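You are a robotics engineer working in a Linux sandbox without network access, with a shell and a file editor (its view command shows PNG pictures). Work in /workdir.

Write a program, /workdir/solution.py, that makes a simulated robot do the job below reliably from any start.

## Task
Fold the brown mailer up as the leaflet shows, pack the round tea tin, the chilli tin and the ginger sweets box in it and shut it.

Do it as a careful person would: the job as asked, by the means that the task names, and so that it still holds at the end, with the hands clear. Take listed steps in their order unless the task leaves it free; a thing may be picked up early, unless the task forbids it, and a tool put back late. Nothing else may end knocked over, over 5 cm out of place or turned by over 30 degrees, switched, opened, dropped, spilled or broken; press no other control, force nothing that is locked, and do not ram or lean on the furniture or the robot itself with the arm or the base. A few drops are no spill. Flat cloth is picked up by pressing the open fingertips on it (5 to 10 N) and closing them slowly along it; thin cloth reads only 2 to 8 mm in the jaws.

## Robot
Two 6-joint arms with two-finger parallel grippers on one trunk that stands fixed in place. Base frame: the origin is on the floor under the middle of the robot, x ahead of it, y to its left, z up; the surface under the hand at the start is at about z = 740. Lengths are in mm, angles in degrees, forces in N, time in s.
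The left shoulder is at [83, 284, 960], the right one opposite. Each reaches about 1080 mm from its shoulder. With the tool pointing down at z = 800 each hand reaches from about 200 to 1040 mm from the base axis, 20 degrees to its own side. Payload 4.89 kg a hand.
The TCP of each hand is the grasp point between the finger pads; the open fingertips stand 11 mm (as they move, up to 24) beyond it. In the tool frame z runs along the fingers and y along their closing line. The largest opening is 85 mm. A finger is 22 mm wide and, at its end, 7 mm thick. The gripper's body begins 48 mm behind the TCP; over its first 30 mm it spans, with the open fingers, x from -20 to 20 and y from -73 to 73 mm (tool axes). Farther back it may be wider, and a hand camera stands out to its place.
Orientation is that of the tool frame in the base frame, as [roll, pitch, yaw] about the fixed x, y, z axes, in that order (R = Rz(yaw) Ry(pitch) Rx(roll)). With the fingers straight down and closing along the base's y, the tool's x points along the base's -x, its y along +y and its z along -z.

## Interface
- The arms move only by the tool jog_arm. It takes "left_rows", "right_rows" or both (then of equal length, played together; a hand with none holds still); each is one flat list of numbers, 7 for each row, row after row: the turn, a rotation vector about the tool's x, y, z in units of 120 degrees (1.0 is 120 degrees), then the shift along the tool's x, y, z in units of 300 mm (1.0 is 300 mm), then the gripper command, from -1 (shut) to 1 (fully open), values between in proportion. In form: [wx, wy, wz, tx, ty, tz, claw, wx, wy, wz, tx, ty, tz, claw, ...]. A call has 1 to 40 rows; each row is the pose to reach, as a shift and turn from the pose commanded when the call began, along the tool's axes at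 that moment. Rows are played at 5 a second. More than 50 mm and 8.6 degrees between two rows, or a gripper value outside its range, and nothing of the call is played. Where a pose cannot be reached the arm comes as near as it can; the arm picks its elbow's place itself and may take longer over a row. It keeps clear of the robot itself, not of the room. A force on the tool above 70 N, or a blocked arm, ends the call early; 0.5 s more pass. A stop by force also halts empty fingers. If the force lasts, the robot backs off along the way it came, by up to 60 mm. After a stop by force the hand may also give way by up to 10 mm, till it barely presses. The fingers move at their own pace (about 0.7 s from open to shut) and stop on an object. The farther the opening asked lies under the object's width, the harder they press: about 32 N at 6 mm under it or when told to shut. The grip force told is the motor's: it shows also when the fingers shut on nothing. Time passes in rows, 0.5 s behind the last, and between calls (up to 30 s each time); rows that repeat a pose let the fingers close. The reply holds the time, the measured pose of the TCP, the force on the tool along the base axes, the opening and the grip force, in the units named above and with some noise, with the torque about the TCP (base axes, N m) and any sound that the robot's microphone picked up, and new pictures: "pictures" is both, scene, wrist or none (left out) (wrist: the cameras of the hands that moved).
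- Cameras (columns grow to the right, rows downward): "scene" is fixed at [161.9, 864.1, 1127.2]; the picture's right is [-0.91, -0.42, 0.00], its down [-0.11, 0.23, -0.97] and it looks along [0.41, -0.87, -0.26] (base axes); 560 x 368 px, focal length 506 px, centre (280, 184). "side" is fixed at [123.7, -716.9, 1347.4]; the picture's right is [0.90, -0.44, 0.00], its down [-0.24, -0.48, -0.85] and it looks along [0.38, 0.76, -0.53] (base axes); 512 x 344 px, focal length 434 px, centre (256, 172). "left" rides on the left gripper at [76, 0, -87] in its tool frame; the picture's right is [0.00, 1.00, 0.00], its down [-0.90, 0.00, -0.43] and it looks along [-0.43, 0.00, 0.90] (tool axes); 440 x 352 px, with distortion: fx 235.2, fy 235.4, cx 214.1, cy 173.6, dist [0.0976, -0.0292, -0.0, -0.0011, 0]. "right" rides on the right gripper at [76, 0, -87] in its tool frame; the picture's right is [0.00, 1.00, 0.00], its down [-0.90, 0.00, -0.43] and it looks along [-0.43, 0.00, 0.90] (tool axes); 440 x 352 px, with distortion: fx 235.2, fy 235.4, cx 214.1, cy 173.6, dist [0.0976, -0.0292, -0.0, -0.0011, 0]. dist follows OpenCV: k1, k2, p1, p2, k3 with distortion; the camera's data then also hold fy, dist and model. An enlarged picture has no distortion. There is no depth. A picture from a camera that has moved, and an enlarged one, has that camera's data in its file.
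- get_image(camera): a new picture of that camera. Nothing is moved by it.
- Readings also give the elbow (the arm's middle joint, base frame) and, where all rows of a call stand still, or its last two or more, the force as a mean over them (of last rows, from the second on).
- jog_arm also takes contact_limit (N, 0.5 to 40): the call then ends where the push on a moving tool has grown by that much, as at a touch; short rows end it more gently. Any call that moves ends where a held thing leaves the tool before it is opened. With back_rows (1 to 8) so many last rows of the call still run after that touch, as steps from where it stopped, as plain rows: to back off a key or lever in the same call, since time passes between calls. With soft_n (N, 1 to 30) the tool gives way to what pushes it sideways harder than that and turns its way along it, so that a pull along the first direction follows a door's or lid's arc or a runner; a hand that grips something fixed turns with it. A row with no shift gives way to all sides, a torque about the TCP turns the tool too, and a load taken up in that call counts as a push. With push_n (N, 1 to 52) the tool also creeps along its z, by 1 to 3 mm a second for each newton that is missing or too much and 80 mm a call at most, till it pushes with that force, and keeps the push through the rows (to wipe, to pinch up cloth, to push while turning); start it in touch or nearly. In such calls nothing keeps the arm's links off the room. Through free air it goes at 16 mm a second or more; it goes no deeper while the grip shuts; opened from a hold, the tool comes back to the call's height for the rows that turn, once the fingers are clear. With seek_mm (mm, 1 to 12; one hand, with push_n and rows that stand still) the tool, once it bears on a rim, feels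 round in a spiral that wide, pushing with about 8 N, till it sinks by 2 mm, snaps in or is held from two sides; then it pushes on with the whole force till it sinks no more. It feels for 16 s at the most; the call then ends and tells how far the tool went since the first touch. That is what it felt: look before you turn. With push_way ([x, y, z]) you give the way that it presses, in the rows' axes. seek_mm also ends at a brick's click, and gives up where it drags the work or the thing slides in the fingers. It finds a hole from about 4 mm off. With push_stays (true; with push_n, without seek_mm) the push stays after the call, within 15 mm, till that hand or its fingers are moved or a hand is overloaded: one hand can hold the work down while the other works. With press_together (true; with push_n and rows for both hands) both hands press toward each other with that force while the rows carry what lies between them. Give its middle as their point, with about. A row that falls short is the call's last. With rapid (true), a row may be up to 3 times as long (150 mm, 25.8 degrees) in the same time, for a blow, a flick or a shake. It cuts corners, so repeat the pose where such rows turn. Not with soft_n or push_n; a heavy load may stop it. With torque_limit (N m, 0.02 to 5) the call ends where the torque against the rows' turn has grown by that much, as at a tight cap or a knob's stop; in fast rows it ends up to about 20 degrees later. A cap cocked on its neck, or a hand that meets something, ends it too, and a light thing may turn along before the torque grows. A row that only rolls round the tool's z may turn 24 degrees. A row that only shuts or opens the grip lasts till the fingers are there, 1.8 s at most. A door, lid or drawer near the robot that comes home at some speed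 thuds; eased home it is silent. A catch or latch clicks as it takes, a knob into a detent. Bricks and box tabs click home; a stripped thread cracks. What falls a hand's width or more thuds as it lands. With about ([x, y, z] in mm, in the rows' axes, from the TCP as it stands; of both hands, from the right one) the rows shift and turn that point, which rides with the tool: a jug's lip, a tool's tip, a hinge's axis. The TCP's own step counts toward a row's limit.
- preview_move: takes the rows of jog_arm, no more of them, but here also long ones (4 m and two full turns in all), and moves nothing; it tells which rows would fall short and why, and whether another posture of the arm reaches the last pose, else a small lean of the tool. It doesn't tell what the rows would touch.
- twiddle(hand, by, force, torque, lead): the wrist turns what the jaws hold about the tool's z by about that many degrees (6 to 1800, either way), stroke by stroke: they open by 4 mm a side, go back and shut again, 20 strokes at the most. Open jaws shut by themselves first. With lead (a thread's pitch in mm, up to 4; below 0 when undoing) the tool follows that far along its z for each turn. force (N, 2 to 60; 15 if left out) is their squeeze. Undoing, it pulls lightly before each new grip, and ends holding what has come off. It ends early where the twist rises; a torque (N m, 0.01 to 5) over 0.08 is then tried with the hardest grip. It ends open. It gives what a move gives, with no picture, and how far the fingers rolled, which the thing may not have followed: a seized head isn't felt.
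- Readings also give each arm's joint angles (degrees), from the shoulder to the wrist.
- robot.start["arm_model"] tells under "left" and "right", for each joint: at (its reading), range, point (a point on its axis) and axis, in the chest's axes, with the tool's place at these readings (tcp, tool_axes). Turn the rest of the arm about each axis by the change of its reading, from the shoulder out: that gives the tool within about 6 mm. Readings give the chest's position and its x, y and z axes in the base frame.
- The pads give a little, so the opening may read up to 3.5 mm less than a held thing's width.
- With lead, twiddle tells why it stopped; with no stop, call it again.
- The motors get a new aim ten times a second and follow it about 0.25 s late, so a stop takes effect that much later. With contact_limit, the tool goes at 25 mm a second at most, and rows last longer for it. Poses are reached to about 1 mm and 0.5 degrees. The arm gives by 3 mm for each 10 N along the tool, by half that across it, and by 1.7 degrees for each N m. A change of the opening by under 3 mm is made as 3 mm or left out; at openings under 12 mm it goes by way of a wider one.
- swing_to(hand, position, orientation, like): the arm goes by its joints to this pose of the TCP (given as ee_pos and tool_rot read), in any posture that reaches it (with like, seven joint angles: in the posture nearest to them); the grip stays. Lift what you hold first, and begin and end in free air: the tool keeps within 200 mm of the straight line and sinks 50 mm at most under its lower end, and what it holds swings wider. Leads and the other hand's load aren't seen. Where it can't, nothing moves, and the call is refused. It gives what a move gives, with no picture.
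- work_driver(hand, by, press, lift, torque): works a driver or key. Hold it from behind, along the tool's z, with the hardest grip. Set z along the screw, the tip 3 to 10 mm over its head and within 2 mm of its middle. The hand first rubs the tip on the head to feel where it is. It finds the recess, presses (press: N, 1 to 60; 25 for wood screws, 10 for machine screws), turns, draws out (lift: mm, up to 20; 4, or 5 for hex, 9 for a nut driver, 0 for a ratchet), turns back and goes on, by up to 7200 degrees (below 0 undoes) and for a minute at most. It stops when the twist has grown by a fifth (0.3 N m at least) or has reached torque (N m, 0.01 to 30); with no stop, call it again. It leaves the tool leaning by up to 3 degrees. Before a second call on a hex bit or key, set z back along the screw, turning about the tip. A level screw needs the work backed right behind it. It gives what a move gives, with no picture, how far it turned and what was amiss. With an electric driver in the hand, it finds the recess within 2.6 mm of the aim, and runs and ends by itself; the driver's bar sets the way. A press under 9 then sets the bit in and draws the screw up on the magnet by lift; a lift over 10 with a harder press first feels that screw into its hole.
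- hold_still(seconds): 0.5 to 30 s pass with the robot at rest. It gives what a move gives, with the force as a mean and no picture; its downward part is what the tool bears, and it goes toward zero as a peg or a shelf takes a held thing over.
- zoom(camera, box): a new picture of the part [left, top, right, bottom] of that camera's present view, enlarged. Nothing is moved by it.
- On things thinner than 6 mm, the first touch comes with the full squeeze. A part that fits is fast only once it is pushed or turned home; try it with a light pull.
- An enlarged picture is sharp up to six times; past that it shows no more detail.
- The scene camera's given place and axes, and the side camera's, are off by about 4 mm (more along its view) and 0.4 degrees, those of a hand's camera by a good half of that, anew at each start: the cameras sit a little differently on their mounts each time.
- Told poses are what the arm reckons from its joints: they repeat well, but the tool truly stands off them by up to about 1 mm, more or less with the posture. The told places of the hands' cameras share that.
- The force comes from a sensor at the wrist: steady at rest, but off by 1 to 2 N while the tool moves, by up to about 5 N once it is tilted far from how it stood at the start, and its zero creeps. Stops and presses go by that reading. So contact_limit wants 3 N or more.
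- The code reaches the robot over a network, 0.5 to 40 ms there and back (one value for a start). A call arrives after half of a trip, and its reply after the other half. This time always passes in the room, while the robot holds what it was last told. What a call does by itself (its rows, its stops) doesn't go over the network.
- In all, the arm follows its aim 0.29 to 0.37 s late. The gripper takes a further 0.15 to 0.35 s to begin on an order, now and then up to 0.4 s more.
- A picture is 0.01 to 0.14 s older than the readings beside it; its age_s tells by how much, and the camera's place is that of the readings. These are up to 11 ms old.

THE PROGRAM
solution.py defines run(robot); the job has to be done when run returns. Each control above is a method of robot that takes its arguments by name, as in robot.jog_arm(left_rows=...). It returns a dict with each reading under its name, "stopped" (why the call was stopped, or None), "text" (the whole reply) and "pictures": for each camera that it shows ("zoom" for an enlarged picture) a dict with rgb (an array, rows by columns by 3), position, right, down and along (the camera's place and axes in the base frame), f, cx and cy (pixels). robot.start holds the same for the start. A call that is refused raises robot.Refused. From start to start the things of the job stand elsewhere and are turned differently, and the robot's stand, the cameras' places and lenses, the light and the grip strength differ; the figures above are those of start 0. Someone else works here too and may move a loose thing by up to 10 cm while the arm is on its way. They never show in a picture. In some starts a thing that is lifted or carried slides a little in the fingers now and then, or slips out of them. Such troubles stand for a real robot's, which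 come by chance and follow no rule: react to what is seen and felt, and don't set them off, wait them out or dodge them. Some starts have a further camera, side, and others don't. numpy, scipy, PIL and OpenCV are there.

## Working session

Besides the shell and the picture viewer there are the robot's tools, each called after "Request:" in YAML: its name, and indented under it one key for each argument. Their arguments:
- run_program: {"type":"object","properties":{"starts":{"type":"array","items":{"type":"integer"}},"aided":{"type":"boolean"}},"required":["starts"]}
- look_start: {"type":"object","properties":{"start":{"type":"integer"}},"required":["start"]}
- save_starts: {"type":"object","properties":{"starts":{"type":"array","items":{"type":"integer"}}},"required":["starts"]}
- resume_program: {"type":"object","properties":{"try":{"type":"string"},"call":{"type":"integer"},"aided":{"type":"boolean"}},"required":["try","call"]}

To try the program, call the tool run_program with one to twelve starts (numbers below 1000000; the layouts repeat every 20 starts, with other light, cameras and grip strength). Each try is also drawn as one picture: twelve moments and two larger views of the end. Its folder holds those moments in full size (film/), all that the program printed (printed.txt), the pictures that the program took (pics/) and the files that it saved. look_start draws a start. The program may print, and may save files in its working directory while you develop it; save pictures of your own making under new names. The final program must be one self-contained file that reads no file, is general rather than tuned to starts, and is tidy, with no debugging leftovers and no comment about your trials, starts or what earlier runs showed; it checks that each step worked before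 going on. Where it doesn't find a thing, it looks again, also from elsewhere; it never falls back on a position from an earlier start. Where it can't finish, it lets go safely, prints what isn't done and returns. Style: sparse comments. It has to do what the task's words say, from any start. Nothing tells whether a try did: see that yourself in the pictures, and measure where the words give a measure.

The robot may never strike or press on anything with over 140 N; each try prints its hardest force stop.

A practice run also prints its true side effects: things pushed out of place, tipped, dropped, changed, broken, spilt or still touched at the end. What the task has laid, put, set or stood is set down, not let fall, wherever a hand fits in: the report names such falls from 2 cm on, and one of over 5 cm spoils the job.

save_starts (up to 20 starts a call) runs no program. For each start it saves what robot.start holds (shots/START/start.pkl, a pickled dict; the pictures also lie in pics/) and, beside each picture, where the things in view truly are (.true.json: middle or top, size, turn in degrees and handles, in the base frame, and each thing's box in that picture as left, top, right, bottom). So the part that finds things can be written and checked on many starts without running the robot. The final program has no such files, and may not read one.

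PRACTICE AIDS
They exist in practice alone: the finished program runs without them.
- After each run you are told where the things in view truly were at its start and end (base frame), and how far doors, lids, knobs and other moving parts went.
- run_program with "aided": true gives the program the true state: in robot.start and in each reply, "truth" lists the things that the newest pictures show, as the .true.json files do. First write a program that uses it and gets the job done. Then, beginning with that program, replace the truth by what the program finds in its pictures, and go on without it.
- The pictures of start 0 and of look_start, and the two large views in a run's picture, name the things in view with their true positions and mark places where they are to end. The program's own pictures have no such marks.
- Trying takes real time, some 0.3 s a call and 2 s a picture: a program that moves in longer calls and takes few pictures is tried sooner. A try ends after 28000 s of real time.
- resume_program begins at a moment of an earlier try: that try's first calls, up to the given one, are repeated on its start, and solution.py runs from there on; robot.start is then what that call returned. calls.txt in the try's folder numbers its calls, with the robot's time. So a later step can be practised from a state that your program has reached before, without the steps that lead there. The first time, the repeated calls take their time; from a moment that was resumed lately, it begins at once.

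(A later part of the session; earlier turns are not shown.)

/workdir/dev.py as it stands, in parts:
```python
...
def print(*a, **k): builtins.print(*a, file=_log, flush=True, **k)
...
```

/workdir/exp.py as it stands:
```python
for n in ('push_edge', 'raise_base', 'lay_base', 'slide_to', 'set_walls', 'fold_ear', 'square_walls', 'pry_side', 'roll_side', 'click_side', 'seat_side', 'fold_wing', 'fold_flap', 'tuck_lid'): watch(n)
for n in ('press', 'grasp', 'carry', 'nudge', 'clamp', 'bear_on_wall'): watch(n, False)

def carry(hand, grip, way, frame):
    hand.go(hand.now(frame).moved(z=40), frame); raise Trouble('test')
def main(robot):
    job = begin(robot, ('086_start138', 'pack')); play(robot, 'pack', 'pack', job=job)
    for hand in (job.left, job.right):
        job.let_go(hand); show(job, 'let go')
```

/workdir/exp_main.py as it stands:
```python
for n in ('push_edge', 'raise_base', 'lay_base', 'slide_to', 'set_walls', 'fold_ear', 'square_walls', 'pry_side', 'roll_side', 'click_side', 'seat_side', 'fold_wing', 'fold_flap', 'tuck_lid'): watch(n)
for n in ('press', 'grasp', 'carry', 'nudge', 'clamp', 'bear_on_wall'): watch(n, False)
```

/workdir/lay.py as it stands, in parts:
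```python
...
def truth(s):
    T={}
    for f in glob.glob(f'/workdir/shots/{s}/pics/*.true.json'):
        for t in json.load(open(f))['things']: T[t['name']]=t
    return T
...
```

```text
truly, parts that move: brown mailer lid turns from 90 (shut) to 0 (open) degrees: -0 at the start, -1.5 to 90.2 on the way, 90.2 at the end; brown mailer right lid wing turns from 90 (shut) to 0 (open) degrees: 0 at the start, 0 to 157.7 on the way, 92.9 at the end; brown mailer tuck flap turns from 90 (shut) to 0 (open) degrees: -0 at the start, -0.5 to 108 on the way, 89.4 at the end; brown mailer back wall turns from 90 (shut) to 0 (open) degrees: -0 at the start, -0.1 to 144.3 on the way, 91.1 at the end; brown mailer right back ear turns from 90 (shut) to 0 (open) degrees: 0 at the start, -7.4 to 150.6 on the way, 89.5 at the end; brown mailer left lid wing turns from 90 (shut) to 0 (open) degrees: 0 at the start, 0 to 158.2 on the way, 94.2 at the end; brown mailer left back ear turns from 90 (shut) to 0 (open) degrees: 0 at the start, -18.5 to 148.6 on the way, 89.5 at the end; brown mailer right outer wall turns from 90 (shut) to 0 (open) degrees: -0 at the start, -0.1 to 90.4 on the way, 89.5 at the end
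The mailer is folded, packed and shut.

start 203: the program ran to its end; ended at 795 s after 276 calls; force stops 0; side effects: none; picture: runs/089_start203/film.png
truly, at the start (base frame, mm): brown mailer middle [439.0, -174.0, 741.0], turned -116.0 degrees; round tea tin middle [442.0, 84.0, 751.0], turned -79.0 degrees; brown mailer inside top [443.0, -176.0, 743.0], turned -116.0 degrees; chilli tin middle [564.0, 176.0, 752.0], turned -100.0 degrees; ginger sweets box middle [602.0, 87.0, 750.0], turned 100.0 degrees; brown mailer lid middle [588.0, -246.0, 741.0], turned to -0.0 degrees (shut 90.0, open 0.0); brown mailer right lid wing middle [546.0, -335.0, 741.0], turned to 0.0 degrees (shut 90.0, open 0.0); brown mailer tuck flap middle [659.0, -280.0, 741.0], turned to -0.0 degrees (shut 90.0, open 0.0); brown mailer back wall middle [515.0, -211.0, 741.0], turned to -0.0 degrees (shut 90.0, open 0.0); brown mailer right back ear middle [466.0, -308.0, 741.0], turned to 0.0 degrees (shut 90.0, open 0.0); brown mailer left lid wing middle [632.0, -157.0, 741.0], turned to 0.0 degrees (shut 90.0, open 0.0); brown mailer left back ear middle [560.0, -112.0, 741.0], turned to 0.0 degrees (shut 90.0, open 0.0); brown mailer right outer wall middle [388.0, -281.0, 741.0], turned to -0.0 degrees (shut 90.0, open 0.0); brown mailer right wall top middle [374.0, -310.0, 741.0], turned to 0.0 degrees (shut 90.0, open 0.0); mailer leaflet middle [856.0, -241.0, 873.0], turned -96.0 degrees; brown mailer right inner wall middle [360.0, -339.0, 741.0], turned to 0.0 degrees (shut 90.0, open 0.0)
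truly, at the end (base frame, mm): brown mailer middle [484.0, -139.0, 741.0], turned -90.0 degrees; round tea tin middle [505.0, -180.0, 754.0], turned -79.0 degrees; brown mailer inside top [488.0, -139.0, 743.0], turned -90.0 degrees; ginger sweets box middle [483.0, -117.0, 753.0], turned -180.0 degrees; brown mailer left wall top middle [484.0, -54.0, 801.0], turned to 87.7 degrees (shut 90.0, open 0.0); brown mailer right wall top middle [484.0, -224.0, 801.0], turned to 86.6 degrees (shut 90.0, open 0.0); brown mailer left outer wall middle [484.0, -51.0, 771.0], turned to 89.5 degrees (shut 90.0, open 0.0); brown mailer right outer wall middle [484.0, -228.0, 771.0], turned to 89.5 degrees (shut 90.0, open 0.0); brown mailer left lid wing middle [485.0, -63.0, 778.0], turned to 90.9 degrees (shut 90.0, open 0.0); brown mailer left front ear middle [454.0, -54.0, 770.0], turned to 89.5 degrees (shut 90.0, open 0.0); brown mailer left inner wall middle [484.0, -58.0, 772.0], turned to 91.6 degrees (shut 90.0, open 0.0); brown mailer right front ear middle [453.0, -224.0, 770.0], turned to 89.5 degrees (shut 90.0, open 0.0); brown mailer right lid wing middle [484.0, -215.0, 778.0], turned to 93.3 degrees (shut 90.0, open 0.0); brown mailer right inner wall middle [484.0, -221.0, 772.0], turned to 92.7 degrees (shut 90.0, open 0.0); brown mailer left back ear middle [514.0, -54.0, 769.0], turned to 89.5 degrees (shut 90.0, open 0.0); brown mailer right back ear middle [514.0, -224.0, 769.0], turned to 89.5 degrees (shut 90.0, open 0.0)
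truly, parts that move: brown mailer lid turns from 90 (shut) to 0 (open) degrees: -0 at the start, -1.6 to 90.2 on the way, 90.2 at the end; brown mailer right lid wing turns from 90 (shut) to 0 (open) degrees: 0 at the start, 0 to 157.5 on the way, 93.3 at the end; brown mailer tuck flap turns from 90 (shut) to 0 (open) degrees: -0 at the start, -1 to 106.1 on the way, 89.3 at the end; brown mailer back wall turns from 90 (shut) to 0 (open) degrees: -0 at the start, -0.1 to 145.2 on the way, 91.1 at the end; brown mailer right back ear turns from 90 (shut) to 0 (open) degrees: 0 at the start, -8.9 to 146.9 on the way, 89.5 at the end; brown mailer left lid wing turns from 90 (shut) to 0 (open) degrees: 0 at the start, 0 to 153.9 on the way, 90.9 at the end; brown mailer left back ear turns from 90 (shut) to 0 (open) degrees: 0 at the start, -20.9 to 150 on the way, 89.5 at the end; brown mailer right outer wall turns from 90 (shut) to 0 (open) degrees: -0 at the start, -0.1 to 90.4 on the way, 89.5 at the end
The mailer is folded, packed and shut.

start 204: the program ran to its end; ended at 833 s after 292 calls; force stops 0; side effects: none; picture: runs/089_start204/film.png
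truly, at the start (base frame, mm): brown mailer middle [318.0, -119.0, 741.0], turned -84.0 degrees; round tea tin middle [361.0, 188.0, 751.0], turned -100.0 degrees; brown mailer inside top [321.0, -119.0, 743.0], turned -84.0 degrees; chilli tin middle [456.0, 215.0, 752.0], turned 76.0 degrees; ginger sweets box middle [530.0, 113.0, 750.0], turned 87.0 degrees; mailer leaflet middle [750.0, -154.0, 873.0], turned -97.0 degrees; brown mailer right lid wing middle [492.0, -201.0, 741.0], turned to 0.0 degrees (shut 90.0, open 0.0); brown mailer tuck flap middle [560.0, -96.0, 741.0], turned to -0.0 degrees (shut 90.0, open 0.0); brown mailer lid middle [482.0, -103.0, 741.0], turned to -0.0 degrees (shut 90.0, open 0.0); brown mailer right back ear middle [410.0, -220.0, 741.0], turned to 0.0 degrees (shut 90.0, open 0.0); tea towel middle [444.0, -529.0, 760.0], its own corners [[447.0, -524.0, 741.0], [365.0, -427.0, 744.0], [507.0, -487.0, 741.0], [431.0, -688.0, 741.0]], 27% lying open
truly, at the end (base frame, mm): brown mailer middle [472.0, -140.0, 741.0], turned -90.0 degrees; round tea tin middle [493.0, -180.0, 754.0], turned -98.0 degrees; brown mailer inside top [476.0, -140.0, 743.0], turned -90.0 degrees; chilli tin middle [448.0, -181.0, 755.0], turned 78.0 degrees; ginger sweets box middle [473.0, -117.0, 753.0], turned 0.0 degrees; brown mailer left wall top middle [472.0, -55.0, 801.0], turned to 86.7 degrees (shut 90.0, open 0.0); brown mailer right wall top middle [471.0, -225.0, 801.0], turned to 88.1 degrees (shut 90.0, open 0.0); brown mailer left outer wall middle [472.0, -52.0, 771.0], turned to 89.5 degrees (shut 90.0, open 0.0); brown mailer right outer wall middle [471.0, -229.0, 771.0], turned to 89.5 degrees (shut 90.0, open 0.0);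 brown mailer left front ear middle [441.0, -55.0, 770.0], turned to 89.5 degrees (shut 90.0, open 0.0); brown mailer left lid wing middle [472.0, -65.0, 778.0], turned to 94.7 degrees (shut 90.0, open 0.0); brown mailer left inner wall middle [472.0, -59.0, 772.0], turned to 92.6 degrees (shut 90.0, open 0.0); brown mailer right front ear middle [441.0, -225.0, 770.0], turned to 89.5 degrees (shut 90.0, open 0.0); brown mailer right lid wing middle [472.0, -215.0, 778.0], turned to 95.8 degrees (shut 90.0, open 0.0); brown mailer right inner wall middle [471.0, -222.0, 772.0], turned to 91.2 degrees (shut 90.0, open 0.0); brown mailer left back ear middle [502.0, -55.0, 769.0], turned to 89.5 degrees (shut 90.0, open 0.0)
truly, parts that move: brown mailer right lid wing turns from 90 (shut) to 0 (open) degrees: 0 at the start, 0 to 160.8 on the way, 95.8 at the end; brown mailer tuck flap turns from 90 (shut) to 0 (open) degrees: -0 at the start, -0 to 111.8 on the way, 89.2 at the end; brown mailer lid turns from 90 (shut) to 0 (open) degrees: -0 at the start, -1.4 to 90.4 on the way, 90.4 at the end; brown mailer right back ear turns from 90 (shut) to 0 (open) degrees: 0 at the start, -8.1 to 148.2 on the way, 89.5 at the end; brown mailer left inner wall turns from 90 (shut) to 0 (open) degrees: 0 at the start, 0 to 109.2 on the way, 92.6 at the end; brown mailer left wall top turns from 90 (shut) to 0 (open) degrees: 0 at the start, -1 to 99.1 on the way, 86.7 at the end; brown mailer left back ear turns from 90 (shut) to 0 (open) degrees: 0 at the start, -19.6 to 147.7 on the way, 89.5 at the end; brown mailer left lid wing turns from 90 (shut) to 0 (open) degrees: 0 at the start, 0 to 159.3 on the way, 94.7 at the end
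The mailer is folded, packed and shut.

start 205: the program ran to its end; ended at 786 s after 269 calls; force stops 0; side effects: none; picture: runs/089_start205/film.png
truly, at the start (base frame, mm): brown mailer middle [312.0, -111.0, 741.0], turned -99.0 degrees; round tea tin middle [367.0, 157.0, 751.0], turned -146.0 degrees; brown mailer inside top [316.0, -111.0, 743.0], turned -99.0 degrees; chilli tin middle [442.0, 271.0, 752.0], turned -152.0 degrees; ginger sweets box middle [536.0, 215.0, 750.0], turned -32.0 degrees; mailer leaflet middle [767.0, -115.0, 873.0], turned -91.0 degrees; brown mailer tuck flap middle [553.0, -150.0, 741.0], turned to -0.0 degrees (shut 90.0, open 0.0); brown mailer right lid wing middle [460.0, -235.0, 741.0], turned to 0.0 degrees (shut 90.0, open 0.0); brown mailer lid middle [476.0, -137.0, 741.0], turned to -0.0 degrees (shut 90.0, open 0.0); brown mailer left lid wing middle [492.0, -40.0, 741.0], turned to 0.0 degrees (shut 90.0, open 0.0); brown mailer right back ear middle [376.0, -231.0, 741.0], turned to 0.0 degrees (shut 90.0, open 0.0); brown mailer back wall middle [395.0, -124.0, 741.0], turned to -0.0 degrees (shut 90.0, open 0.0); brown mailer left inner wall middle [342.0, 70.0, 741.0], turned to 0.0 degrees (shut 90.0, open 0.0); tea towel middle [444.0, -529.0, 760.0], its own corners [[447.0, -524.0, 741.0], [364.0, -427.0, 744.0], [507.0, -487.0, 741.0], [431.0, -689.0, 741.0]], 27% lying open; brown mailer left wall top middle [336.0, 38.0, 741.0], turned to 0.0 degrees (shut 90.0, open 0.0); brown mailer left back ear middle [411.0, -17.0, 741.0], turned to 0.0 degrees (shut 90.0, open 0.0)
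truly, at the end (base frame, mm): brown mailer middle [481.0, -140.0, 741.0], turned -90.0 degrees; round tea tin middle [503.0, -180.0, 754.0], turned -147.0 degrees; brown mailer inside top [485.0, -140.0, 743.0], turned -90.0 degrees; chilli tin middle [456.0, -181.0, 755.0], turned -153.0 degrees; ginger sweets box middle [481.0, -118.0, 753.0], turned 0.0 degrees; brown mailer left wall top middle [481.0, -55.0, 801.0], turned to 87.9 degrees (shut 90.0, open 0.0); brown mailer right wall top middle [480.0, -225.0, 801.0], turned to 88.8 degrees (shut 90.0, open 0.0); brown mailer left outer wall middle [481.0, -51.0, 771.0], turned to 89.5 degrees (shut 90.0, open 0.0); brown mailer right outer wall middle [480.0, -228.0, 771.0], turned to 89.5 degrees (shut 90.0, open 0.0); brown mailer left front ear middle [451.0, -54.0, 770.0], turned to 89.5 degrees (shut 90.0, open 0.0); brown mailer left lid wing middle [482.0, -64.0, 778.0], turned to 94.2 degrees (shut 90.0, open 0.0); brown mailer left inner wall middle [481.0, -58.0, 772.0], turned to 91.4 degrees (shut 90.0, open 0.0); brown mailer right lid wing middle [481.0, -215.0, 778.0], turned to 95.1 degrees (shut 90.0, open 0.0); brown mailer right front ear middle [450.0, -225.0, 770.0], turned to 89.5 degrees (shut 90.0, open 0.0); brown mailer right inner wall middle [480.0, -221.0, 772.0], turned to 90.5 degrees (shut 90.0, open 0.0); brown mailer left back ear middle [511.0, -55.0, 769.0], turned to 89.5 degrees (shut 90.0, open 0.0)
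truly, parts that move: brown mailer tuck flap turns from 90 (shut) to 0 (open) degrees: -0 at the start, -0 to 109.2 on the way, 89.4 at the end; brown mailer right lid wing turns from 90 (shut) to 0 (open) degrees: 0 at the start, 0 to 160.4 on the way, 95.1 at the end; brown mailer lid turns from 90 (shut) to 0 (open) degrees: -0 at the start, -1.5 to 90.2 on the way, 90.2 at the end; brown mailer left lid wing turns from 90 (shut) to 0 (open) degrees: 0 at the start, 0 to 158 on the way, 94.2 at the end; brown mailer right back ear turns from 90 (shut) to 0 (open) degrees: 0 at the start, -8.9 to 149.9 on the way, 89.7 at the end; brown mailer back wall turns from 90 (shut) to 0 (open) degrees: -0 at the start, -0.1 to 145.2 on the way, 91.1 at the end; brown mailer left inner wall turns from 90 (shut) to 0 (open) degrees: 0 at the start, 0 to 109.9 on the way, 91.4 at the end; brown mailer left wall top turns from 90 (shut) to 0 (open) degrees: 0 at the start, -0.9 to 98.9 on the way, 87.9 at the end
The mailer is folded, packed and shut.

start 206: the program ran to its end; ended at 810 s after 290 calls; force stops 0; side effects: none; picture: runs/089_start206/film.png
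truly, at the start (base frame, mm): brown mailer middle [445.0, -132.0, 741.0], turned -83.0 degrees; round tea tin middle [396.0, 175.0, 751.0], turned -105.0 degrees; brown mailer inside top [448.0, -131.0, 743.0], turned -83.0 degrees; chilli tin middle [515.0, 177.0, 752.0], turned 173.0 degrees; ginger sweets box middle [673.0, 88.0, 750.0], turned -119.0 degrees; brown mailer right lid wing middle [621.0, -209.0, 741.0], turned to 0.0 degrees (shut 90.0, open 0.0); brown mailer right back ear middle [539.0, -230.0, 741.0], turned to 0.0 degrees (shut 90.0, open 0.0); brown mailer lid middle [609.0, -112.0, 741.0], turned to -0.0 degrees (shut 90.0, open 0.0); brown mailer back wall middle [528.0, -121.0, 741.0], turned to -0.0 degrees (shut 90.0, open 0.0); brown mailer right outer wall middle [459.0, -249.0, 741.0], turned to -0.0 degrees (shut 90.0, open 0.0); brown mailer right wall top middle [463.0, -281.0, 741.0], turned to 0.0 degrees (shut 90.0, open 0.0); brown mailer tuck flap middle [686.0, -102.0, 741.0], turned to -0.0 degrees (shut 90.0, open 0.0); brown mailer right inner wall middle [467.0, -313.0, 741.0], turned to 0.0 degrees (shut 90.0, open 0.0); brown mailer left lid wing middle [597.0, -14.0, 741.0], turned to 0.0 degrees (shut 90.0, open 0.0); mailer leaflet middle [865.0, -141.0, 873.0], turned -85.0 degrees; brown mailer left back ear middle [513.0, -14.0, 741.0], turned to 0.0 degrees (shut 90.0, open 0.0)
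truly, at the end (base frame, mm): brown mailer middle [482.0, -140.0, 741.0], turned -90.0 degrees; round tea tin middle [506.0, -176.0, 754.0], turned -99.0 degrees; brown mailer inside top [486.0, -140.0, 743.0], turned -90.0 degrees; chilli tin middle [457.0, -176.0, 755.0], turned 165.0 degrees; ginger sweets box middle [481.0, -117.0, 753.0], turned 0.0 degrees; brown mailer right wall top middle [481.0, -225.0, 800.0], turned to 90.7 degrees (shut 90.0, open 0.0); brown mailer left wall top middle [482.0, -54.0, 801.0], turned to 87.8 degrees (shut 90.0, open 0.0); brown mailer right outer wall middle [481.0, -228.0, 771.0], turned to 89.5 degrees (shut 90.0, open 0.0); brown mailer left outer wall middle [482.0, -51.0, 771.0], turned to 89.5 degrees (shut 90.0, open 0.0); brown mailer right lid wing middle [482.0, -216.0, 778.0], turned to 92.3 degrees (shut 90.0, open 0.0); brown mailer right front ear middle [451.0, -225.0, 770.0], turned to 89.6 degrees (shut 90.0, open 0.0); brown mailer left front ear middle [451.0, -54.0, 770.0], turned to 89.5 degrees (shut 90.0, open 0.0); brown mailer right inner wall middle [481.0, -221.0, 771.0], turned to 88.6 degrees (shut 90.0, open 0.0); brown mailer left lid wing middle [482.0, -64.0, 778.0], turned to 94.2 degrees (shut 90.0, open 0.0); brown mailer left inner wall middle [482.0, -58.0, 772.0], turned to 91.5 degrees (shut 90.0, open 0.0); brown mailer right back ear middle [511.0, -225.0, 769.0], turned to 89.5 degrees (shut 90.0, open 0.0)
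truly, parts that move: brown mailer right lid wing turns from 90 (shut) to 0 (open) degrees: 0 at the start, 0 to 156 on the way, 92.3 at the end; brown mailer right back ear turns from 90 (shut) to 0 (open) degrees: 0 at the start, -8.8 to 149.4 on the way, 89.5 at the end; brown mailer lid turns from 90 (shut) to 0 (open) degrees: -0 at the start, -1.5 to 90.2 on the way, 90.2 at the end; brown mailer back wall turns from 90 (shut) to 0 (open) degrees: -0 at the start, -0.1 to 145.1 on the way, 91.1 at the end; brown mailer right outer wall turns from 90 (shut) to 0 (open) degrees: -0 at the start, -0.1 to 90.4 on the way, 89.5 at the end; brown mailer right wall top turns from 90 (shut) to 0 (open) degrees: 0 at the start, 0 to 98.8 on the way, 90.7 at the end; brown mailer tuck flap turns from 90 (shut) to 0 (open) degrees: -0 at the start, -0.1 to 108 on the way, 89.4 at the end; brown mailer right inner wall turns from 90 (shut) to 0 (open) degrees: 0 at the start, -0.1 to 108.9 on the way, 88.6 at the end
The mailer is folded, packed and shut.

start 207: the program ran to its end; ended at 768 s after 269 calls; force stops 0; side effects: none; picture: runs/089_start207/film.png
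truly, at the start (base frame, mm): brown mailer middle [452.0, -156.0, 741.0], turned -106.0 degrees; round tea tin middle [415.0, 90.0, 751.0], turned 94.0 degrees; brown mailer inside top [456.0, -157.0, 743.0], turned -106.0 degrees; chilli tin middle [509.0, 202.0, 752.0], turned -108.0 degrees; ginger sweets box middle [595.0, 95.0, 750.0], turned -68.0 degrees; brown mailer tuck flap middle [686.0, -222.0, 741.0], turned to -0.0 degrees (shut 90.0, open 0.0); brown mailer right lid wing middle [585.0, -296.0, 741.0], turned to 0.0 degrees (shut 90.0, open 0.0); brown mailer lid middle [611.0, -201.0, 741.0], turned to -0.0 degrees (shut 90.0, open 0.0); mailer leaflet middle [873.0, -189.0, 873.0], turned -88.0 degrees; brown mailer back wall middle [532.0, -179.0, 741.0], turned to -0.0 degrees (shut 90.0, open 0.0); brown mailer right back ear middle [501.0, -283.0, 741.0], turned to 0.0 degrees (shut 90.0, open 0.0); brown mailer left lid wing middle [638.0, -106.0, 741.0], turned to 0.0 degrees (shut 90.0, open 0.0); brown mailer left back ear middle [560.0, -74.0, 741.0], turned to 0.0 degrees (shut 90.0, open 0.0); brown mailer right outer wall middle [420.0, -270.0, 741.0], turned to -0.0 degrees (shut 90.0, open 0.0); brown mailer right wall top middle [411.0, -301.0, 741.0], turned to 0.0 degrees (shut 90.0, open 0.0); brown mailer right inner wall middle [402.0, -332.0, 741.0], turned to 0.0 degrees (shut 90.0, open 0.0)
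truly, at the end (base frame, mm): brown mailer middle [482.0, -140.0, 741.0], turned -90.0 degrees; round tea tin middle [504.0, -181.0, 754.0], turned 99.0 degrees; brown mailer inside top [486.0, -140.0, 743.0], turned -90.0 degrees; chilli tin middle [457.0, -182.0, 755.0], turned -111.0 degrees; ginger sweets box middle [482.0, -118.0, 753.0], turned 0.0 degrees; brown mailer left wall top middle [483.0, -55.0, 801.0], turned to 87.3 degrees (shut 90.0, open 0.0); brown mailer right wall top middle [482.0, -225.0, 801.0], turned to 88.5 degrees (shut 90.0, open 0.0); brown mailer right outer wall middle [482.0, -229.0, 771.0], turned to 89.5 degrees (shut 90.0, open 0.0); brown mailer left outer wall middle [483.0, -52.0, 771.0], turned to 89.5 degrees (shut 90.0, open 0.0); brown mailer left front ear middle [452.0, -55.0, 770.0], turned to 89.5 degrees (shut 90.0, open 0.0); brown mailer right front ear middle [451.0, -225.0, 770.0], turned to 89.5 degrees (shut 90.0, open 0.0); brown mailer right lid wing middle [482.0, -215.0, 778.0], turned to 94.6 degrees (shut 90.0, open 0.0); brown mailer left lid wing middle [483.0, -65.0, 778.0], turned to 94.7 degrees (shut 90.0, open 0.0); brown mailer left inner wall middle [483.0, -59.0, 772.0], turned to 91.9 degrees (shut 90.0, open 0.0); brown mailer right inner wall middle [482.0, -222.0, 772.0], turned to 90.8 degrees (shut 90.0, open 0.0); brown mailer right back ear middle [511.0, -225.0, 769.0], turned to 89.5 degrees (shut 90.0, open 0.0)
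truly, parts that move: brown mailer tuck flap turns from 90 (shut) to 0 (open) degrees: -0 at the start, -0.3 to 112.7 on the way, 89.2 at the end; brown mailer right lid wing turns from 90 (shut) to 0 (open) degrees: 0 at the start, 0 to 159.6 on the way, 94.6 at the end; brown mailer lid turns from 90 (shut) to 0 (open) degrees: -0 at the start, -1.9 to 90.3 on the way, 90.3 at the end; brown mailer back wall turns from 90 (shut) to 0 (open) degrees: -0 at the start, -0.1 to 145.3 on the way, 91.2 at the end; brown mailer right back ear turns from 90 (shut) to 0 (open) degrees: 0 at the start, -9.1 to 148.8 on the way, 89.5 at the end; brown mailer left lid wing turns from 90 (shut) to 0 (open) degrees: 0 at the start, 0 to 159.3 on the way, 94.7 at the end; brown mailer left back ear turns from 90 (shut) to 0 (open) degrees: 0 at the start, -21.1 to 150.9 on the way, 89.5 at the end; brown mailer right outer wall turns from 90 (shut) to 0 (open) degrees: -0 at the start, -0.1 to 90.4 on the way, 89.5 at the end
The mailer is folded, packed and shut.

start 208: the program ran to its end; ended at 812 s after 292 calls; force stops 0; side effects: none; picture: runs/089_start208/film.png
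truly, at the start (base frame, mm): brown mailer middle [316.0, -231.0, 741.0], turned -103.0 degrees; round tea tin middle [334.0, 36.0, 751.0], turned -126.0 degrees; brown mailer inside top [320.0, -232.0, 743.0], turned -103.0 degrees; chilli tin middle [407.0, 133.0, 752.0], turned 17.0 degrees; ginger sweets box middle [527.0, -31.0, 750.0], turned 49.0 degrees; brown mailer right lid wing middle [455.0, -365.0, 741.0], turned to 0.0 degrees (shut 90.0, open 0.0); brown mailer right back ear middle [371.0, -355.0, 741.0], turned to 0.0 degrees (shut 90.0, open 0.0); brown mailer lid middle [477.0, -269.0, 741.0], turned to -0.0 degrees (shut 90.0, open 0.0); brown mailer tuck flap middle [553.0, -287.0, 741.0], turned to -0.0 degrees (shut 90.0, open 0.0); brown mailer back wall middle [397.0, -250.0, 741.0], turned to -0.0 degrees (shut 90.0, open 0.0); brown mailer right wall top middle [281.0, -377.0, 741.0], turned to 0.0 degrees (shut 90.0, open 0.0); brown mailer right outer wall middle [289.0, -345.0, 741.0], turned to -0.0 degrees (shut 90.0, open 0.0); brown mailer right inner wall middle [274.0, -409.0, 741.0], turned to 0.0 degrees (shut 90.0, open 0.0); brown mailer left lid wing middle [500.0, -173.0, 741.0], turned to 0.0 degrees (shut 90.0, open 0.0); brown mailer left inner wall middle [358.0, -52.0, 741.0], turned to 0.0 degrees (shut 90.0, open 0.0); tea towel middle [444.0, -679.0, 760.0], its own corners [[447.0, -674.0, 741.0], [365.0, -577.0, 744.0], [507.0, -637.0, 741.0], [431.0, -838.0, 741.0]], 27% lying open
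truly, at the end (base frame, mm): brown mailer middle [479.0, -140.0, 741.0], turned -90.0 degrees; round tea tin middle [502.0, -180.0, 754.0], turned -128.0 degrees; brown mailer inside top [483.0, -140.0, 743.0], turned -90.0 degrees; chilli tin middle [454.0, -181.0, 755.0], turned 18.0 degrees; ginger sweets box middle [479.0, -117.0, 753.0], turned 0.0 degrees; brown mailer left wall top middle [479.0, -55.0, 801.0], turned to 88.2 degrees (shut 90.0, open 0.0); brown mailer right wall top middle [478.0, -225.0, 801.0], turned to 88.8 degrees (shut 90.0, open 0.0); brown mailer left outer wall middle [479.0, -52.0, 771.0], turned to 89.5 degrees (shut 90.0, open 0.0); brown mailer right outer wall middle [478.0, -229.0, 771.0], turned to 89.5 degrees (shut 90.0, open 0.0); brown mailer left front ear middle [448.0, -55.0, 770.0], turned to 89.5 degrees (shut 90.0, open 0.0); brown mailer left lid wing middle [480.0, -64.0, 777.0], turned to 93.1 degrees (shut 90.0, open 0.0); brown mailer left inner wall middle [479.0, -59.0, 772.0], turned to 91.1 degrees (shut 90.0, open 0.0); brown mailer right front ear middle [447.0, -225.0, 770.0], turned to 89.5 degrees (shut 90.0, open 0.0); brown mailer right lid wing middle [478.0, -216.0, 777.0], turned to 93.3 degrees (shut 90.0, open 0.0); brown mailer right inner wall middle [478.0, -222.0, 772.0], turned to 90.5 degrees (shut 90.0, open 0.0); brown mailer left back ear middle [509.0, -55.0, 769.0], turned to 89.5 degrees (shut 90.0, open 0.0)
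truly, parts that move: brown mailer right lid wing turns from 90 (shut) to 0 (open) degrees: 0 at the start, 0 to 156.9 on the way, 93.3 at the end; brown mailer right back ear turns from 90 (shut) to 0 (open) degrees: 0 at the start, -8.7 to 150.3 on the way, 89.9 at the end; brown mailer lid turns from 90 (shut) to 0 (open) degrees: -0 at the start, -1.4 to 90.6 on the way, 90.6 at the end; brown mailer tuck flap turns from 90 (shut) to 0 (open) degrees: -0 at the start, -0.2 to 105 on the way, 89 at the end; brown mailer back wall turns from 90 (shut) to 0 (open) degrees: -0 at the start, -0.1 to 145 on the way, 91.1 at the end; brown mailer right wall top turns from 90 (shut) to 0 (open) degrees: 0 at the start, 0 to 98.7 on the way, 88.8 at the end; brown mailer right outer wall turns from 90 (shut) to 0 (open) degrees: -0 at the start, -0.2 to 90.4 on the way, 89.5 at the end; brown mailer right inner wall turns from 90 (shut) to 0 (open) degrees: 0 at the start, -0.1 to 109.4 on the way, 90.5 at the end
The mailer is folded, packed and shut.

start 209: the program ran to its end; ended at 802 s after 291 calls; force stops 0; side effects: none; picture: runs/089_start209/film.png
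truly, at the start (base frame, mm): brown mailer middle [324.0, -206.0, 741.0], turned -78.0 degrees; round tea tin middle [362.0, 62.0, 751.0], turned -90.0 degrees; brown mailer inside top [328.0, -205.0, 743.0], turned -78.0 degrees; chilli tin middle [416.0, 199.0, 752.0], turned -84.0 degrees; ginger sweets box middle [482.0, 82.0, 750.0], turned 7.0 degrees; mailer leaflet middle [755.0, -182.0, 873.0], turned -86.0 degrees; brown mailer right lid wing middle [506.0, -269.0, 741.0], turned to 0.0 degrees (shut 90.0, open 0.0); brown mailer tuck flap middle [562.0, -157.0, 741.0], turned to -0.0 degrees (shut 90.0, open 0.0); brown mailer left lid wing middle [466.0, -76.0, 741.0], turned to 0.0 degrees (shut 90.0, open 0.0); brown mailer right back ear middle [426.0, -296.0, 741.0], turned to 0.0 degrees (shut 90.0, open 0.0); brown mailer lid middle [486.0, -173.0, 741.0], turned to -0.0 degrees (shut 90.0, open 0.0); brown mailer left back ear middle [382.0, -83.0, 741.0], turned to 0.0 degrees (shut 90.0, open 0.0); brown mailer left inner wall middle [287.0, -26.0, 741.0], turned to 0.0 degrees (shut 90.0, open 0.0); brown mailer back wall middle [406.0, -189.0, 741.0], turned to -0.0 degrees (shut 90.0, open 0.0); brown mailer right inner wall middle [360.0, -385.0, 741.0], turned to 0.0 degrees (shut 90.0, open 0.0); brown mailer left wall top middle [293.0, -58.0, 741.0], turned to 0.0 degrees (shut 90.0, open 0.0)
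truly, at the end (base frame, mm): brown mailer middle [472.0, -140.0, 741.0], turned -90.0 degrees; round tea tin middle [495.0, -179.0, 754.0], turned -90.0 degrees; brown mailer inside top [476.0, -140.0, 743.0], turned -90.0 degrees; chilli tin middle [447.0, -180.0, 755.0], turned -82.0 degrees; ginger sweets box middle [470.0, -117.0, 753.0], turned -1.0 degrees; brown mailer left wall top middle [473.0, -54.0, 801.0], turned to 85.1 degrees (shut 90.0, open 0.0); brown mailer right wall top middle [472.0, -225.0, 801.0], turned to 87.7 degrees (shut 90.0, open 0.0); brown mailer left outer wall middle [473.0, -51.0, 771.0], turned to 89.5 degrees (shut 90.0, open 0.0); brown mailer right outer wall middle [472.0, -228.0, 771.0], turned to 89.5 degrees (shut 90.0, open 0.0); brown mailer left lid wing middle [473.0, -64.0, 778.0], turned to 93.5 degrees (shut 90.0, open 0.0); brown mailer left front ear middle [442.0, -54.0, 770.0], turned to 89.5 degrees (shut 90.0, open 0.0); brown mailer left inner wall middle [473.0, -58.0, 772.0], turned to 94.1 degrees (shut 90.0, open 0.0); brown mailer right front ear middle [442.0, -225.0, 770.0], turned to 89.5 degrees (shut 90.0, open 0.0); brown mailer right lid wing middle [473.0, -215.0, 778.0], turned to 94.5 degrees (shut 90.0, open 0.0); brown mailer right inner wall middle [472.0, -221.0, 772.0], turned to 91.6 degrees (shut 90.0, open 0.0); brown mailer left back ear middle [502.0, -55.0, 769.0], turned to 89.5 degrees (shut 90.0, open 0.0)
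truly, parts that move: brown mailer right lid wing turns from 90 (shut) to 0 (open) degrees: 0 at the start, 0 to 158.9 on the way, 94.5 at the end; brown mailer tuck flap turns from 90 (shut) to 0 (open) degrees: -0 at the start, -0.2 to 109.9 on the way, 89.3 at the end; brown mailer left lid wing turns from 90 (shut) to 0 (open) degrees: 0 at the start, 0 to 158.2 on the way, 93.5 at the end; brown mailer right back ear turns from 90 (shut) to 0 (open) degrees: 0 at the start, -7.5 to 147.9 on the way, 89.5 at the end; brown mailer lid turns from 90 (shut) to 0 (open) degrees: -0 at the start, -1.4 to 90.3 on the way, 90.3 at the end; brown mailer left back ear turns from 90 (shut) to 0 (open) degrees: 0 at the start, -18.7 to 149.8 on the way, 89.5 at the end; brown mailer left inner wall turns from 90 (shut) to 0 (open) degrees: 0 at the start, 0 to 109.5 on the way, 94.1 at the end; brown mailer back wall turns from 90 (shut) to 0 (open) degrees: -0 at the start, -0 to 144.4 on the way, 90.9 at the end
The mailer is folded, packed and shut.
```

```bash
cd /workdir; ls runs/089_start200 runs/089_start200/pics | tr '\n' ' '; sed -n '190,259p' runs/089_start200/calls.txt | cut -c1-100 | awk '{printf "%s:%s:%s ", $1,$2,$4}'
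```

```text
runs/089_start200: calls.txt film film.png pics printed.txt solution.py  runs/089_start200/pics: 000_left.json 000_left.png 000_right.json 000_right.png 000_scene.json 000_scene.png 000_side.json 000_side.png 006_right.json 006_right.png 008_right.json 008_right.png 011_right.json 011_right.png 015_left.json 015_left.png 017_left.json 017_left.png 020_left.json 020_left.png 022_left.json 022_left.png 025_left.json 025_left.png 038_left.json 038_left.png 054_right.json 054_right.png 069_right.json 069_right.png 074_right.json 074_right.png 120_right.json 120_right.png 133_left.json 133_left.png 142_left.json 142_left.png 154_right.json 154_right.png 162_right.json 162_right.png 234_left.json 234_left.png 236_left.json 236_left.png 247_left.json 247_left.png 249_left.json 249_left.png 266_left.json 266_left.png 268_left.json 268_left.png 285_left.json 285_left.png 287_left.json 287_left.png 190:547.2:jog_arm 191:553.1:jog_arm 192:554.4:jog_arm 193:558.2:jog_arm 194:558.2:get_image 195:561.8:jog_arm 196:561.8:get_image 197:562.0:preview_move 198:563.7:jog_arm 199:565.6:jog_arm 200:567.9:jog_arm 201:568.9:jog_arm 202:570.7:jog_arm 203:572.0:jog_arm 204:572.9:jog_arm 205:574.1:jog_arm 206:576.8:jog_arm 207:576.8:get_image 208:578.4:jog_arm 209:578.4:get_image 210:578.7:preview_move 211:582.4:jog_arm 212:584.3:jog_arm 213:586.6:jog_arm 214:587.6:jog_arm 215:589.6:jog_arm 216:590.9:jog_arm 217:592.7:jog_arm 218:593.8:jog_arm 219:595.4:jog_arm 220:597.4:jog_arm 221:599.0:jog_arm 222:601.1:jog_arm 223:603.1:jog_arm 224:605.8:jog_arm 225:605.8:get_image 226:609.6:jog_arm 227:609.6:get_image 228:609.9:preview_move 229:611.7:jog_arm 230:613.6:jog_arm 231:615.9:jog_arm 232:616.9:jog_arm 233:618.8:jog_arm 234:620.0:jog_arm 235:621.9:jog_arm 236:622.9:jog_arm 237:624.5:jog_arm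 238:626.5:jog_arm 239:628.2:jog_arm 240:630.2:jog_arm 241:632.2:jog_arm 242:634.9:jog_arm 243:634.9:get_image 244:638.7:jog_arm 245:638.7:get_image 246:638.9:preview_move 247:640.6:jog_arm 248:642.5:jog_arm 249:644.8:jog_arm 250:645.8:jog_arm 251:648.2:jog_arm 252:649.5:jog_arm 253:650.9:jog_arm 254:652.0:jog_arm 255:653.0:jog_arm 256:655.0:jog_arm 257:659.3:jog_arm 258:661.5:jog_arm 259:664.0:jog_arm 
```

View /workdir/runs/089_start200/film.png

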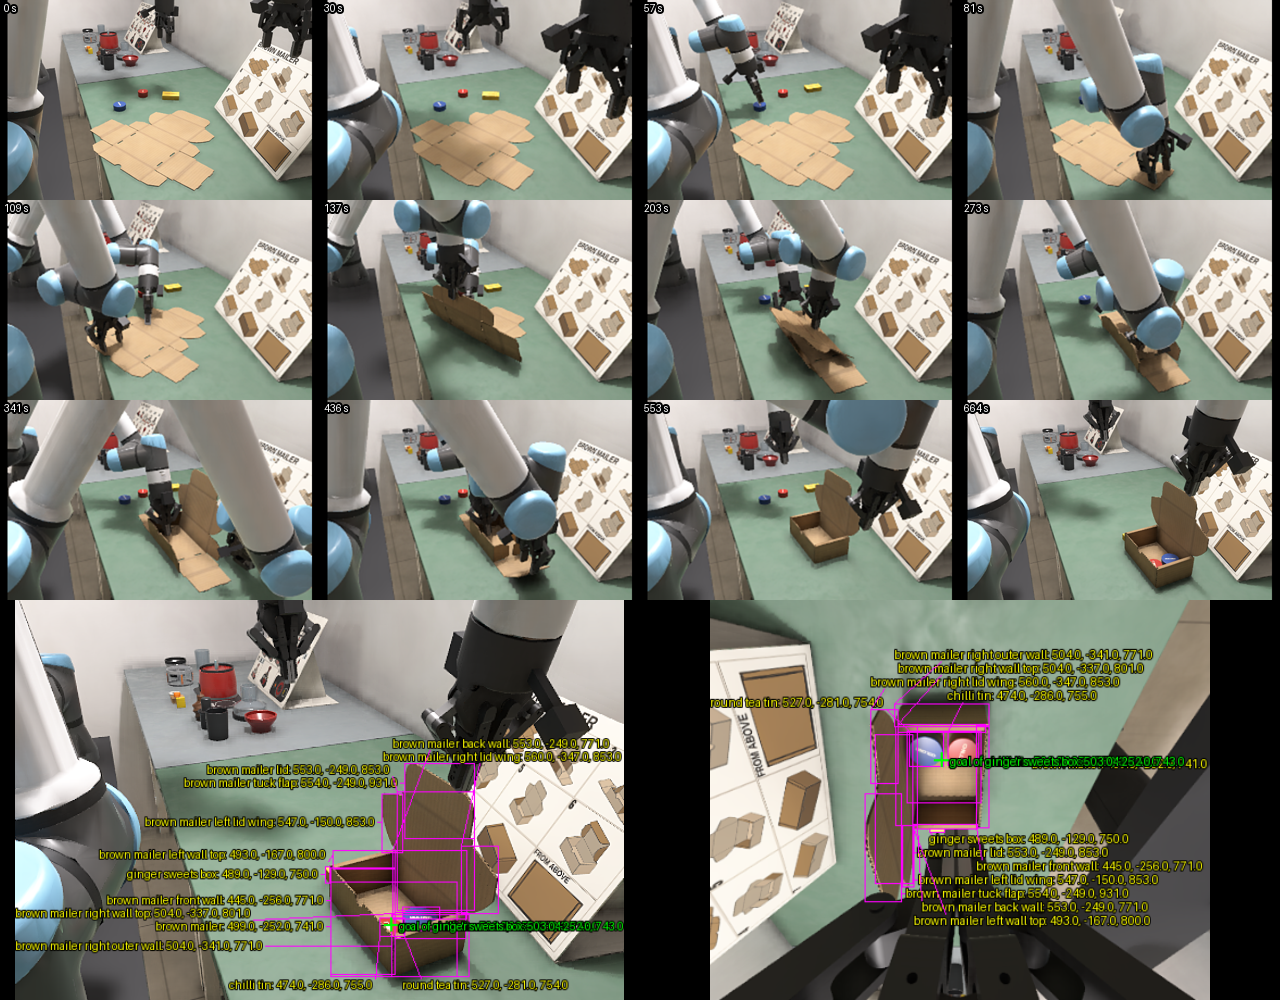

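```bash
cd /workdir; ./B dev; cat exp_main.py > exp.py; cat >> exp.py <<'EOF'
def main(robot):
    r = Spy(robot); os.makedirs('s', exist_ok=True)
    print(robot.start['text'][:900])
    for cam, box in (('left', [0, 0, 440, 352]), ('scene', [180, 120, 420, 280]), ('side', [150, 50, 400, 220])):
        z = r.zoom(camera=cam, box=box); Image.fromarray(z['pictures']['zoom']['rgb']).save('s/%s.png' % cam)
    for k, t in r.truth.items():
        if 'ginger' in k or k == 'brown mailer': print(t)
EOF
```

```text
(no output)
```

Request:
resume_program:
  try: "089_start200"
  call: 252
  aided: true

```text
start 200: the program ran to its end; ended at 650 s after 3 calls; force stops 0; side effects: pa sweets is still touched; picture: runs/090_start200/film.png
truly, at the start (base frame, mm): brown mailer middle [385.0, -141.0, 741.0], turned -62.0 degrees; round tea tin middle [375.0, 140.0, 751.0], turned -87.0 degrees; brown mailer inside top [388.0, -139.0, 743.0], turned -62.0 degrees; chilli tin middle [497.0, 220.0, 752.0], turned 73.0 degrees; ginger sweets box middle [599.0, 159.0, 750.0], turned -26.0 degrees; mailer leaflet middle [784.0, -208.0, 873.0], turned -99.0 degrees; brown mailer left lid wing middle [485.0, 24.0, 741.0], turned to 0.0 degrees (shut 90.0, open 0.0); brown mailer tuck flap middle [600.0, -27.0, 741.0], turned to -0.0 degrees (shut 90.0, open 0.0); brown mailer right lid wing middle [578.0, -150.0, 741.0], turned to 0.0 degrees (shut 90.0, open 0.0); brown mailer right back ear middle [509.0, -199.0, 741.0], turned to 0.0 degrees (shut 90.0, open 0.0); brown mailer lid middle [531.0, -64.0, 741.0], turned to -0.0 degrees (shut 90.0, open 0.0); brown mailer left back ear middle [406.0, -7.0, 741.0], turned to 0.0 degrees (shut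 90.0, open 0.0); brown mailer right inner wall middle [471.0, -303.0, 741.0], turned to 0.0 degrees (shut 90.0, open 0.0); brown mailer right wall top middle [456.0, -275.0, 741.0], turned to 0.0 degrees (shut 90.0, open 0.0); brown mailer right outer wall middle [440.0, -246.0, 741.0], turned to -0.0 degrees (shut 90.0, open 0.0); brown mailer back wall middle [459.0, -102.0, 741.0], turned to -0.0 degrees (shut 90.0, open 0.0)
truly, at the end (base frame, mm): brown mailer middle [488.0, -148.0, 741.0], turned -87.0 degrees; round tea tin middle [514.0, -185.0, 754.0], turned -22.0 degrees; brown mailer inside top [492.0, -148.0, 743.0], turned -87.0 degrees; chilli tin middle [468.0, -190.0, 755.0], turned 78.0 degrees; ginger sweets box middle [481.0, -8.0, 811.0], turned 3.0 degrees; brown mailer left wall top middle [484.0, -63.0, 801.0], turned to 88.6 degrees (shut 90.0, open 0.0); brown mailer left lid wing middle [539.0, -46.0, 853.0], turned to 0.3 degrees (shut 90.0, open 0.0); brown mailer left outer wall middle [484.0, -60.0, 771.0], turned to 89.5 degrees (shut 90.0, open 0.0); brown mailer left inner wall middle [484.0, -67.0, 772.0], turned to 90.7 degrees (shut 90.0, open 0.0); brown mailer left front ear middle [453.0, -65.0, 770.0], turned to 89.5 degrees (shut 90.0, open 0.0); brown mailer left back ear middle [514.0, -61.0, 770.0], turned to 89.5 degrees (shut 90.0, open 0.0); brown mailer lid middle [545.0, -145.0, 853.0], turned to -1.1 degrees (shut 90.0, open 0.0); brown mailer front wall middle [434.0, -151.0, 771.0], turned to 89.3 degrees (shut 90.0, open 0.0); brown mailer back wall middle [543.0, -145.0, 771.0], turned to 89.3 degrees (shut 90.0, open 0.0); brown mailer tuck flap middle [547.0, -145.0, 931.0], turned to 0.1 degrees (shut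 90.0, open 0.0); brown mailer right wall top middle [493.0, -233.0, 801.0], turned to 85.9 degrees (shut 90.0, open 0.0)
truly, parts that move: brown mailer left lid wing turns from 90 (shut) to 0 (open) degrees: 0 at the start, 0 to 0.8 on the way, 0.3 at the end; brown mailer tuck flap turns from 90 (shut) to 0 (open) degrees: -0 at the start, -0 to 0.1 on the way, 0.1 at the end; brown mailer right lid wing turns from 90 (shut) to 0 (open) degrees: 0 at the start, 0 to 0 on the way, 0 at the end; brown mailer right back ear turns from 90 (shut) to 0 (open) degrees: 0 at the start, -8.2 to 149.2 on the way, 89.5 at the end; brown mailer lid turns from 90 (shut) to 0 (open) degrees: -0 at the start, -1.3 to 1.6 on the way, -1.1 at the end; brown mailer left back ear turns from 90 (shut) to 0 (open) degrees: 0 at the start, -19.9 to 148.9 on the way, 89.5 at the end; brown mailer right inner wall turns from 90 (shut) to 0 (open) degrees: 0 at the start, 0 to 109.9 on the way, 93.4 at the end; brown mailer right wall top turns from 90 (shut) to 0 (open) degrees: 0 at the start, 0 to 98.2 on the way, 85.9 at the end
```

```bash
cd /workdir; ./L | cut -c1-300; ./M 090 3 0.6
```

```text
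/workdir/runs/090_start200
time: 649.5
left_ee_pos: [475.8, -8.0, 841.5]
left_tool_rot: [179.9, 9.9, -176.8]
left_force: [0.2, 0.1, -0.7]
left_moment: [0.01, 0.06, -0.01]
left_opening: 42.2
left_finger_force: 31.6
left_joint angles: [35.5, 25.0, 0.0, 110.2, 143.0, 96.3, 38.2]
left_elbow: [201.8, 309.9, 1345.0]
right_ee_pos: [489.5, -444.2, 1014.0]
right_tool_rot: [-180.0, 14.9, -87.0]
right_force: [0.3, 0.6, -0.5]
right_moment: [-0.04, 0.04, 0.02]
right_opening: 0.0
right_finger_force: 28.5
right_joint angles: [-29.0, -7.0, 0.0, 114.8, 99.8, 77.4, -122.9]
right_elbow: [17.7, -388.9, 1382.0]
left joints allow a turn about the tool's z of: [210.0, -130.0]
chest position: [0.0, 0.1, 960.1]
chest axes: [[1.0, 0.0, 0.0], [0.0, 1.0, 0.0], [0.0, 0.0, 1.0]]
{'name': 'brown mailer', 'centre': [488.0, -148.0, 741.0], 'size': [176.0, 108.0, 3.0], 'yaw': -87.0, 'tilt': 0, 'foot_top_z': [740.0, 743.0]}
{'name': 'ginger sweets box', 'centre': [481.0, -8.0, 811.0], 'size': [70.0, 42.0, 20.0], 'yaw': 3.0, 'tilt': 1, 'foot_top_z': [800.0, 822.0]}
```

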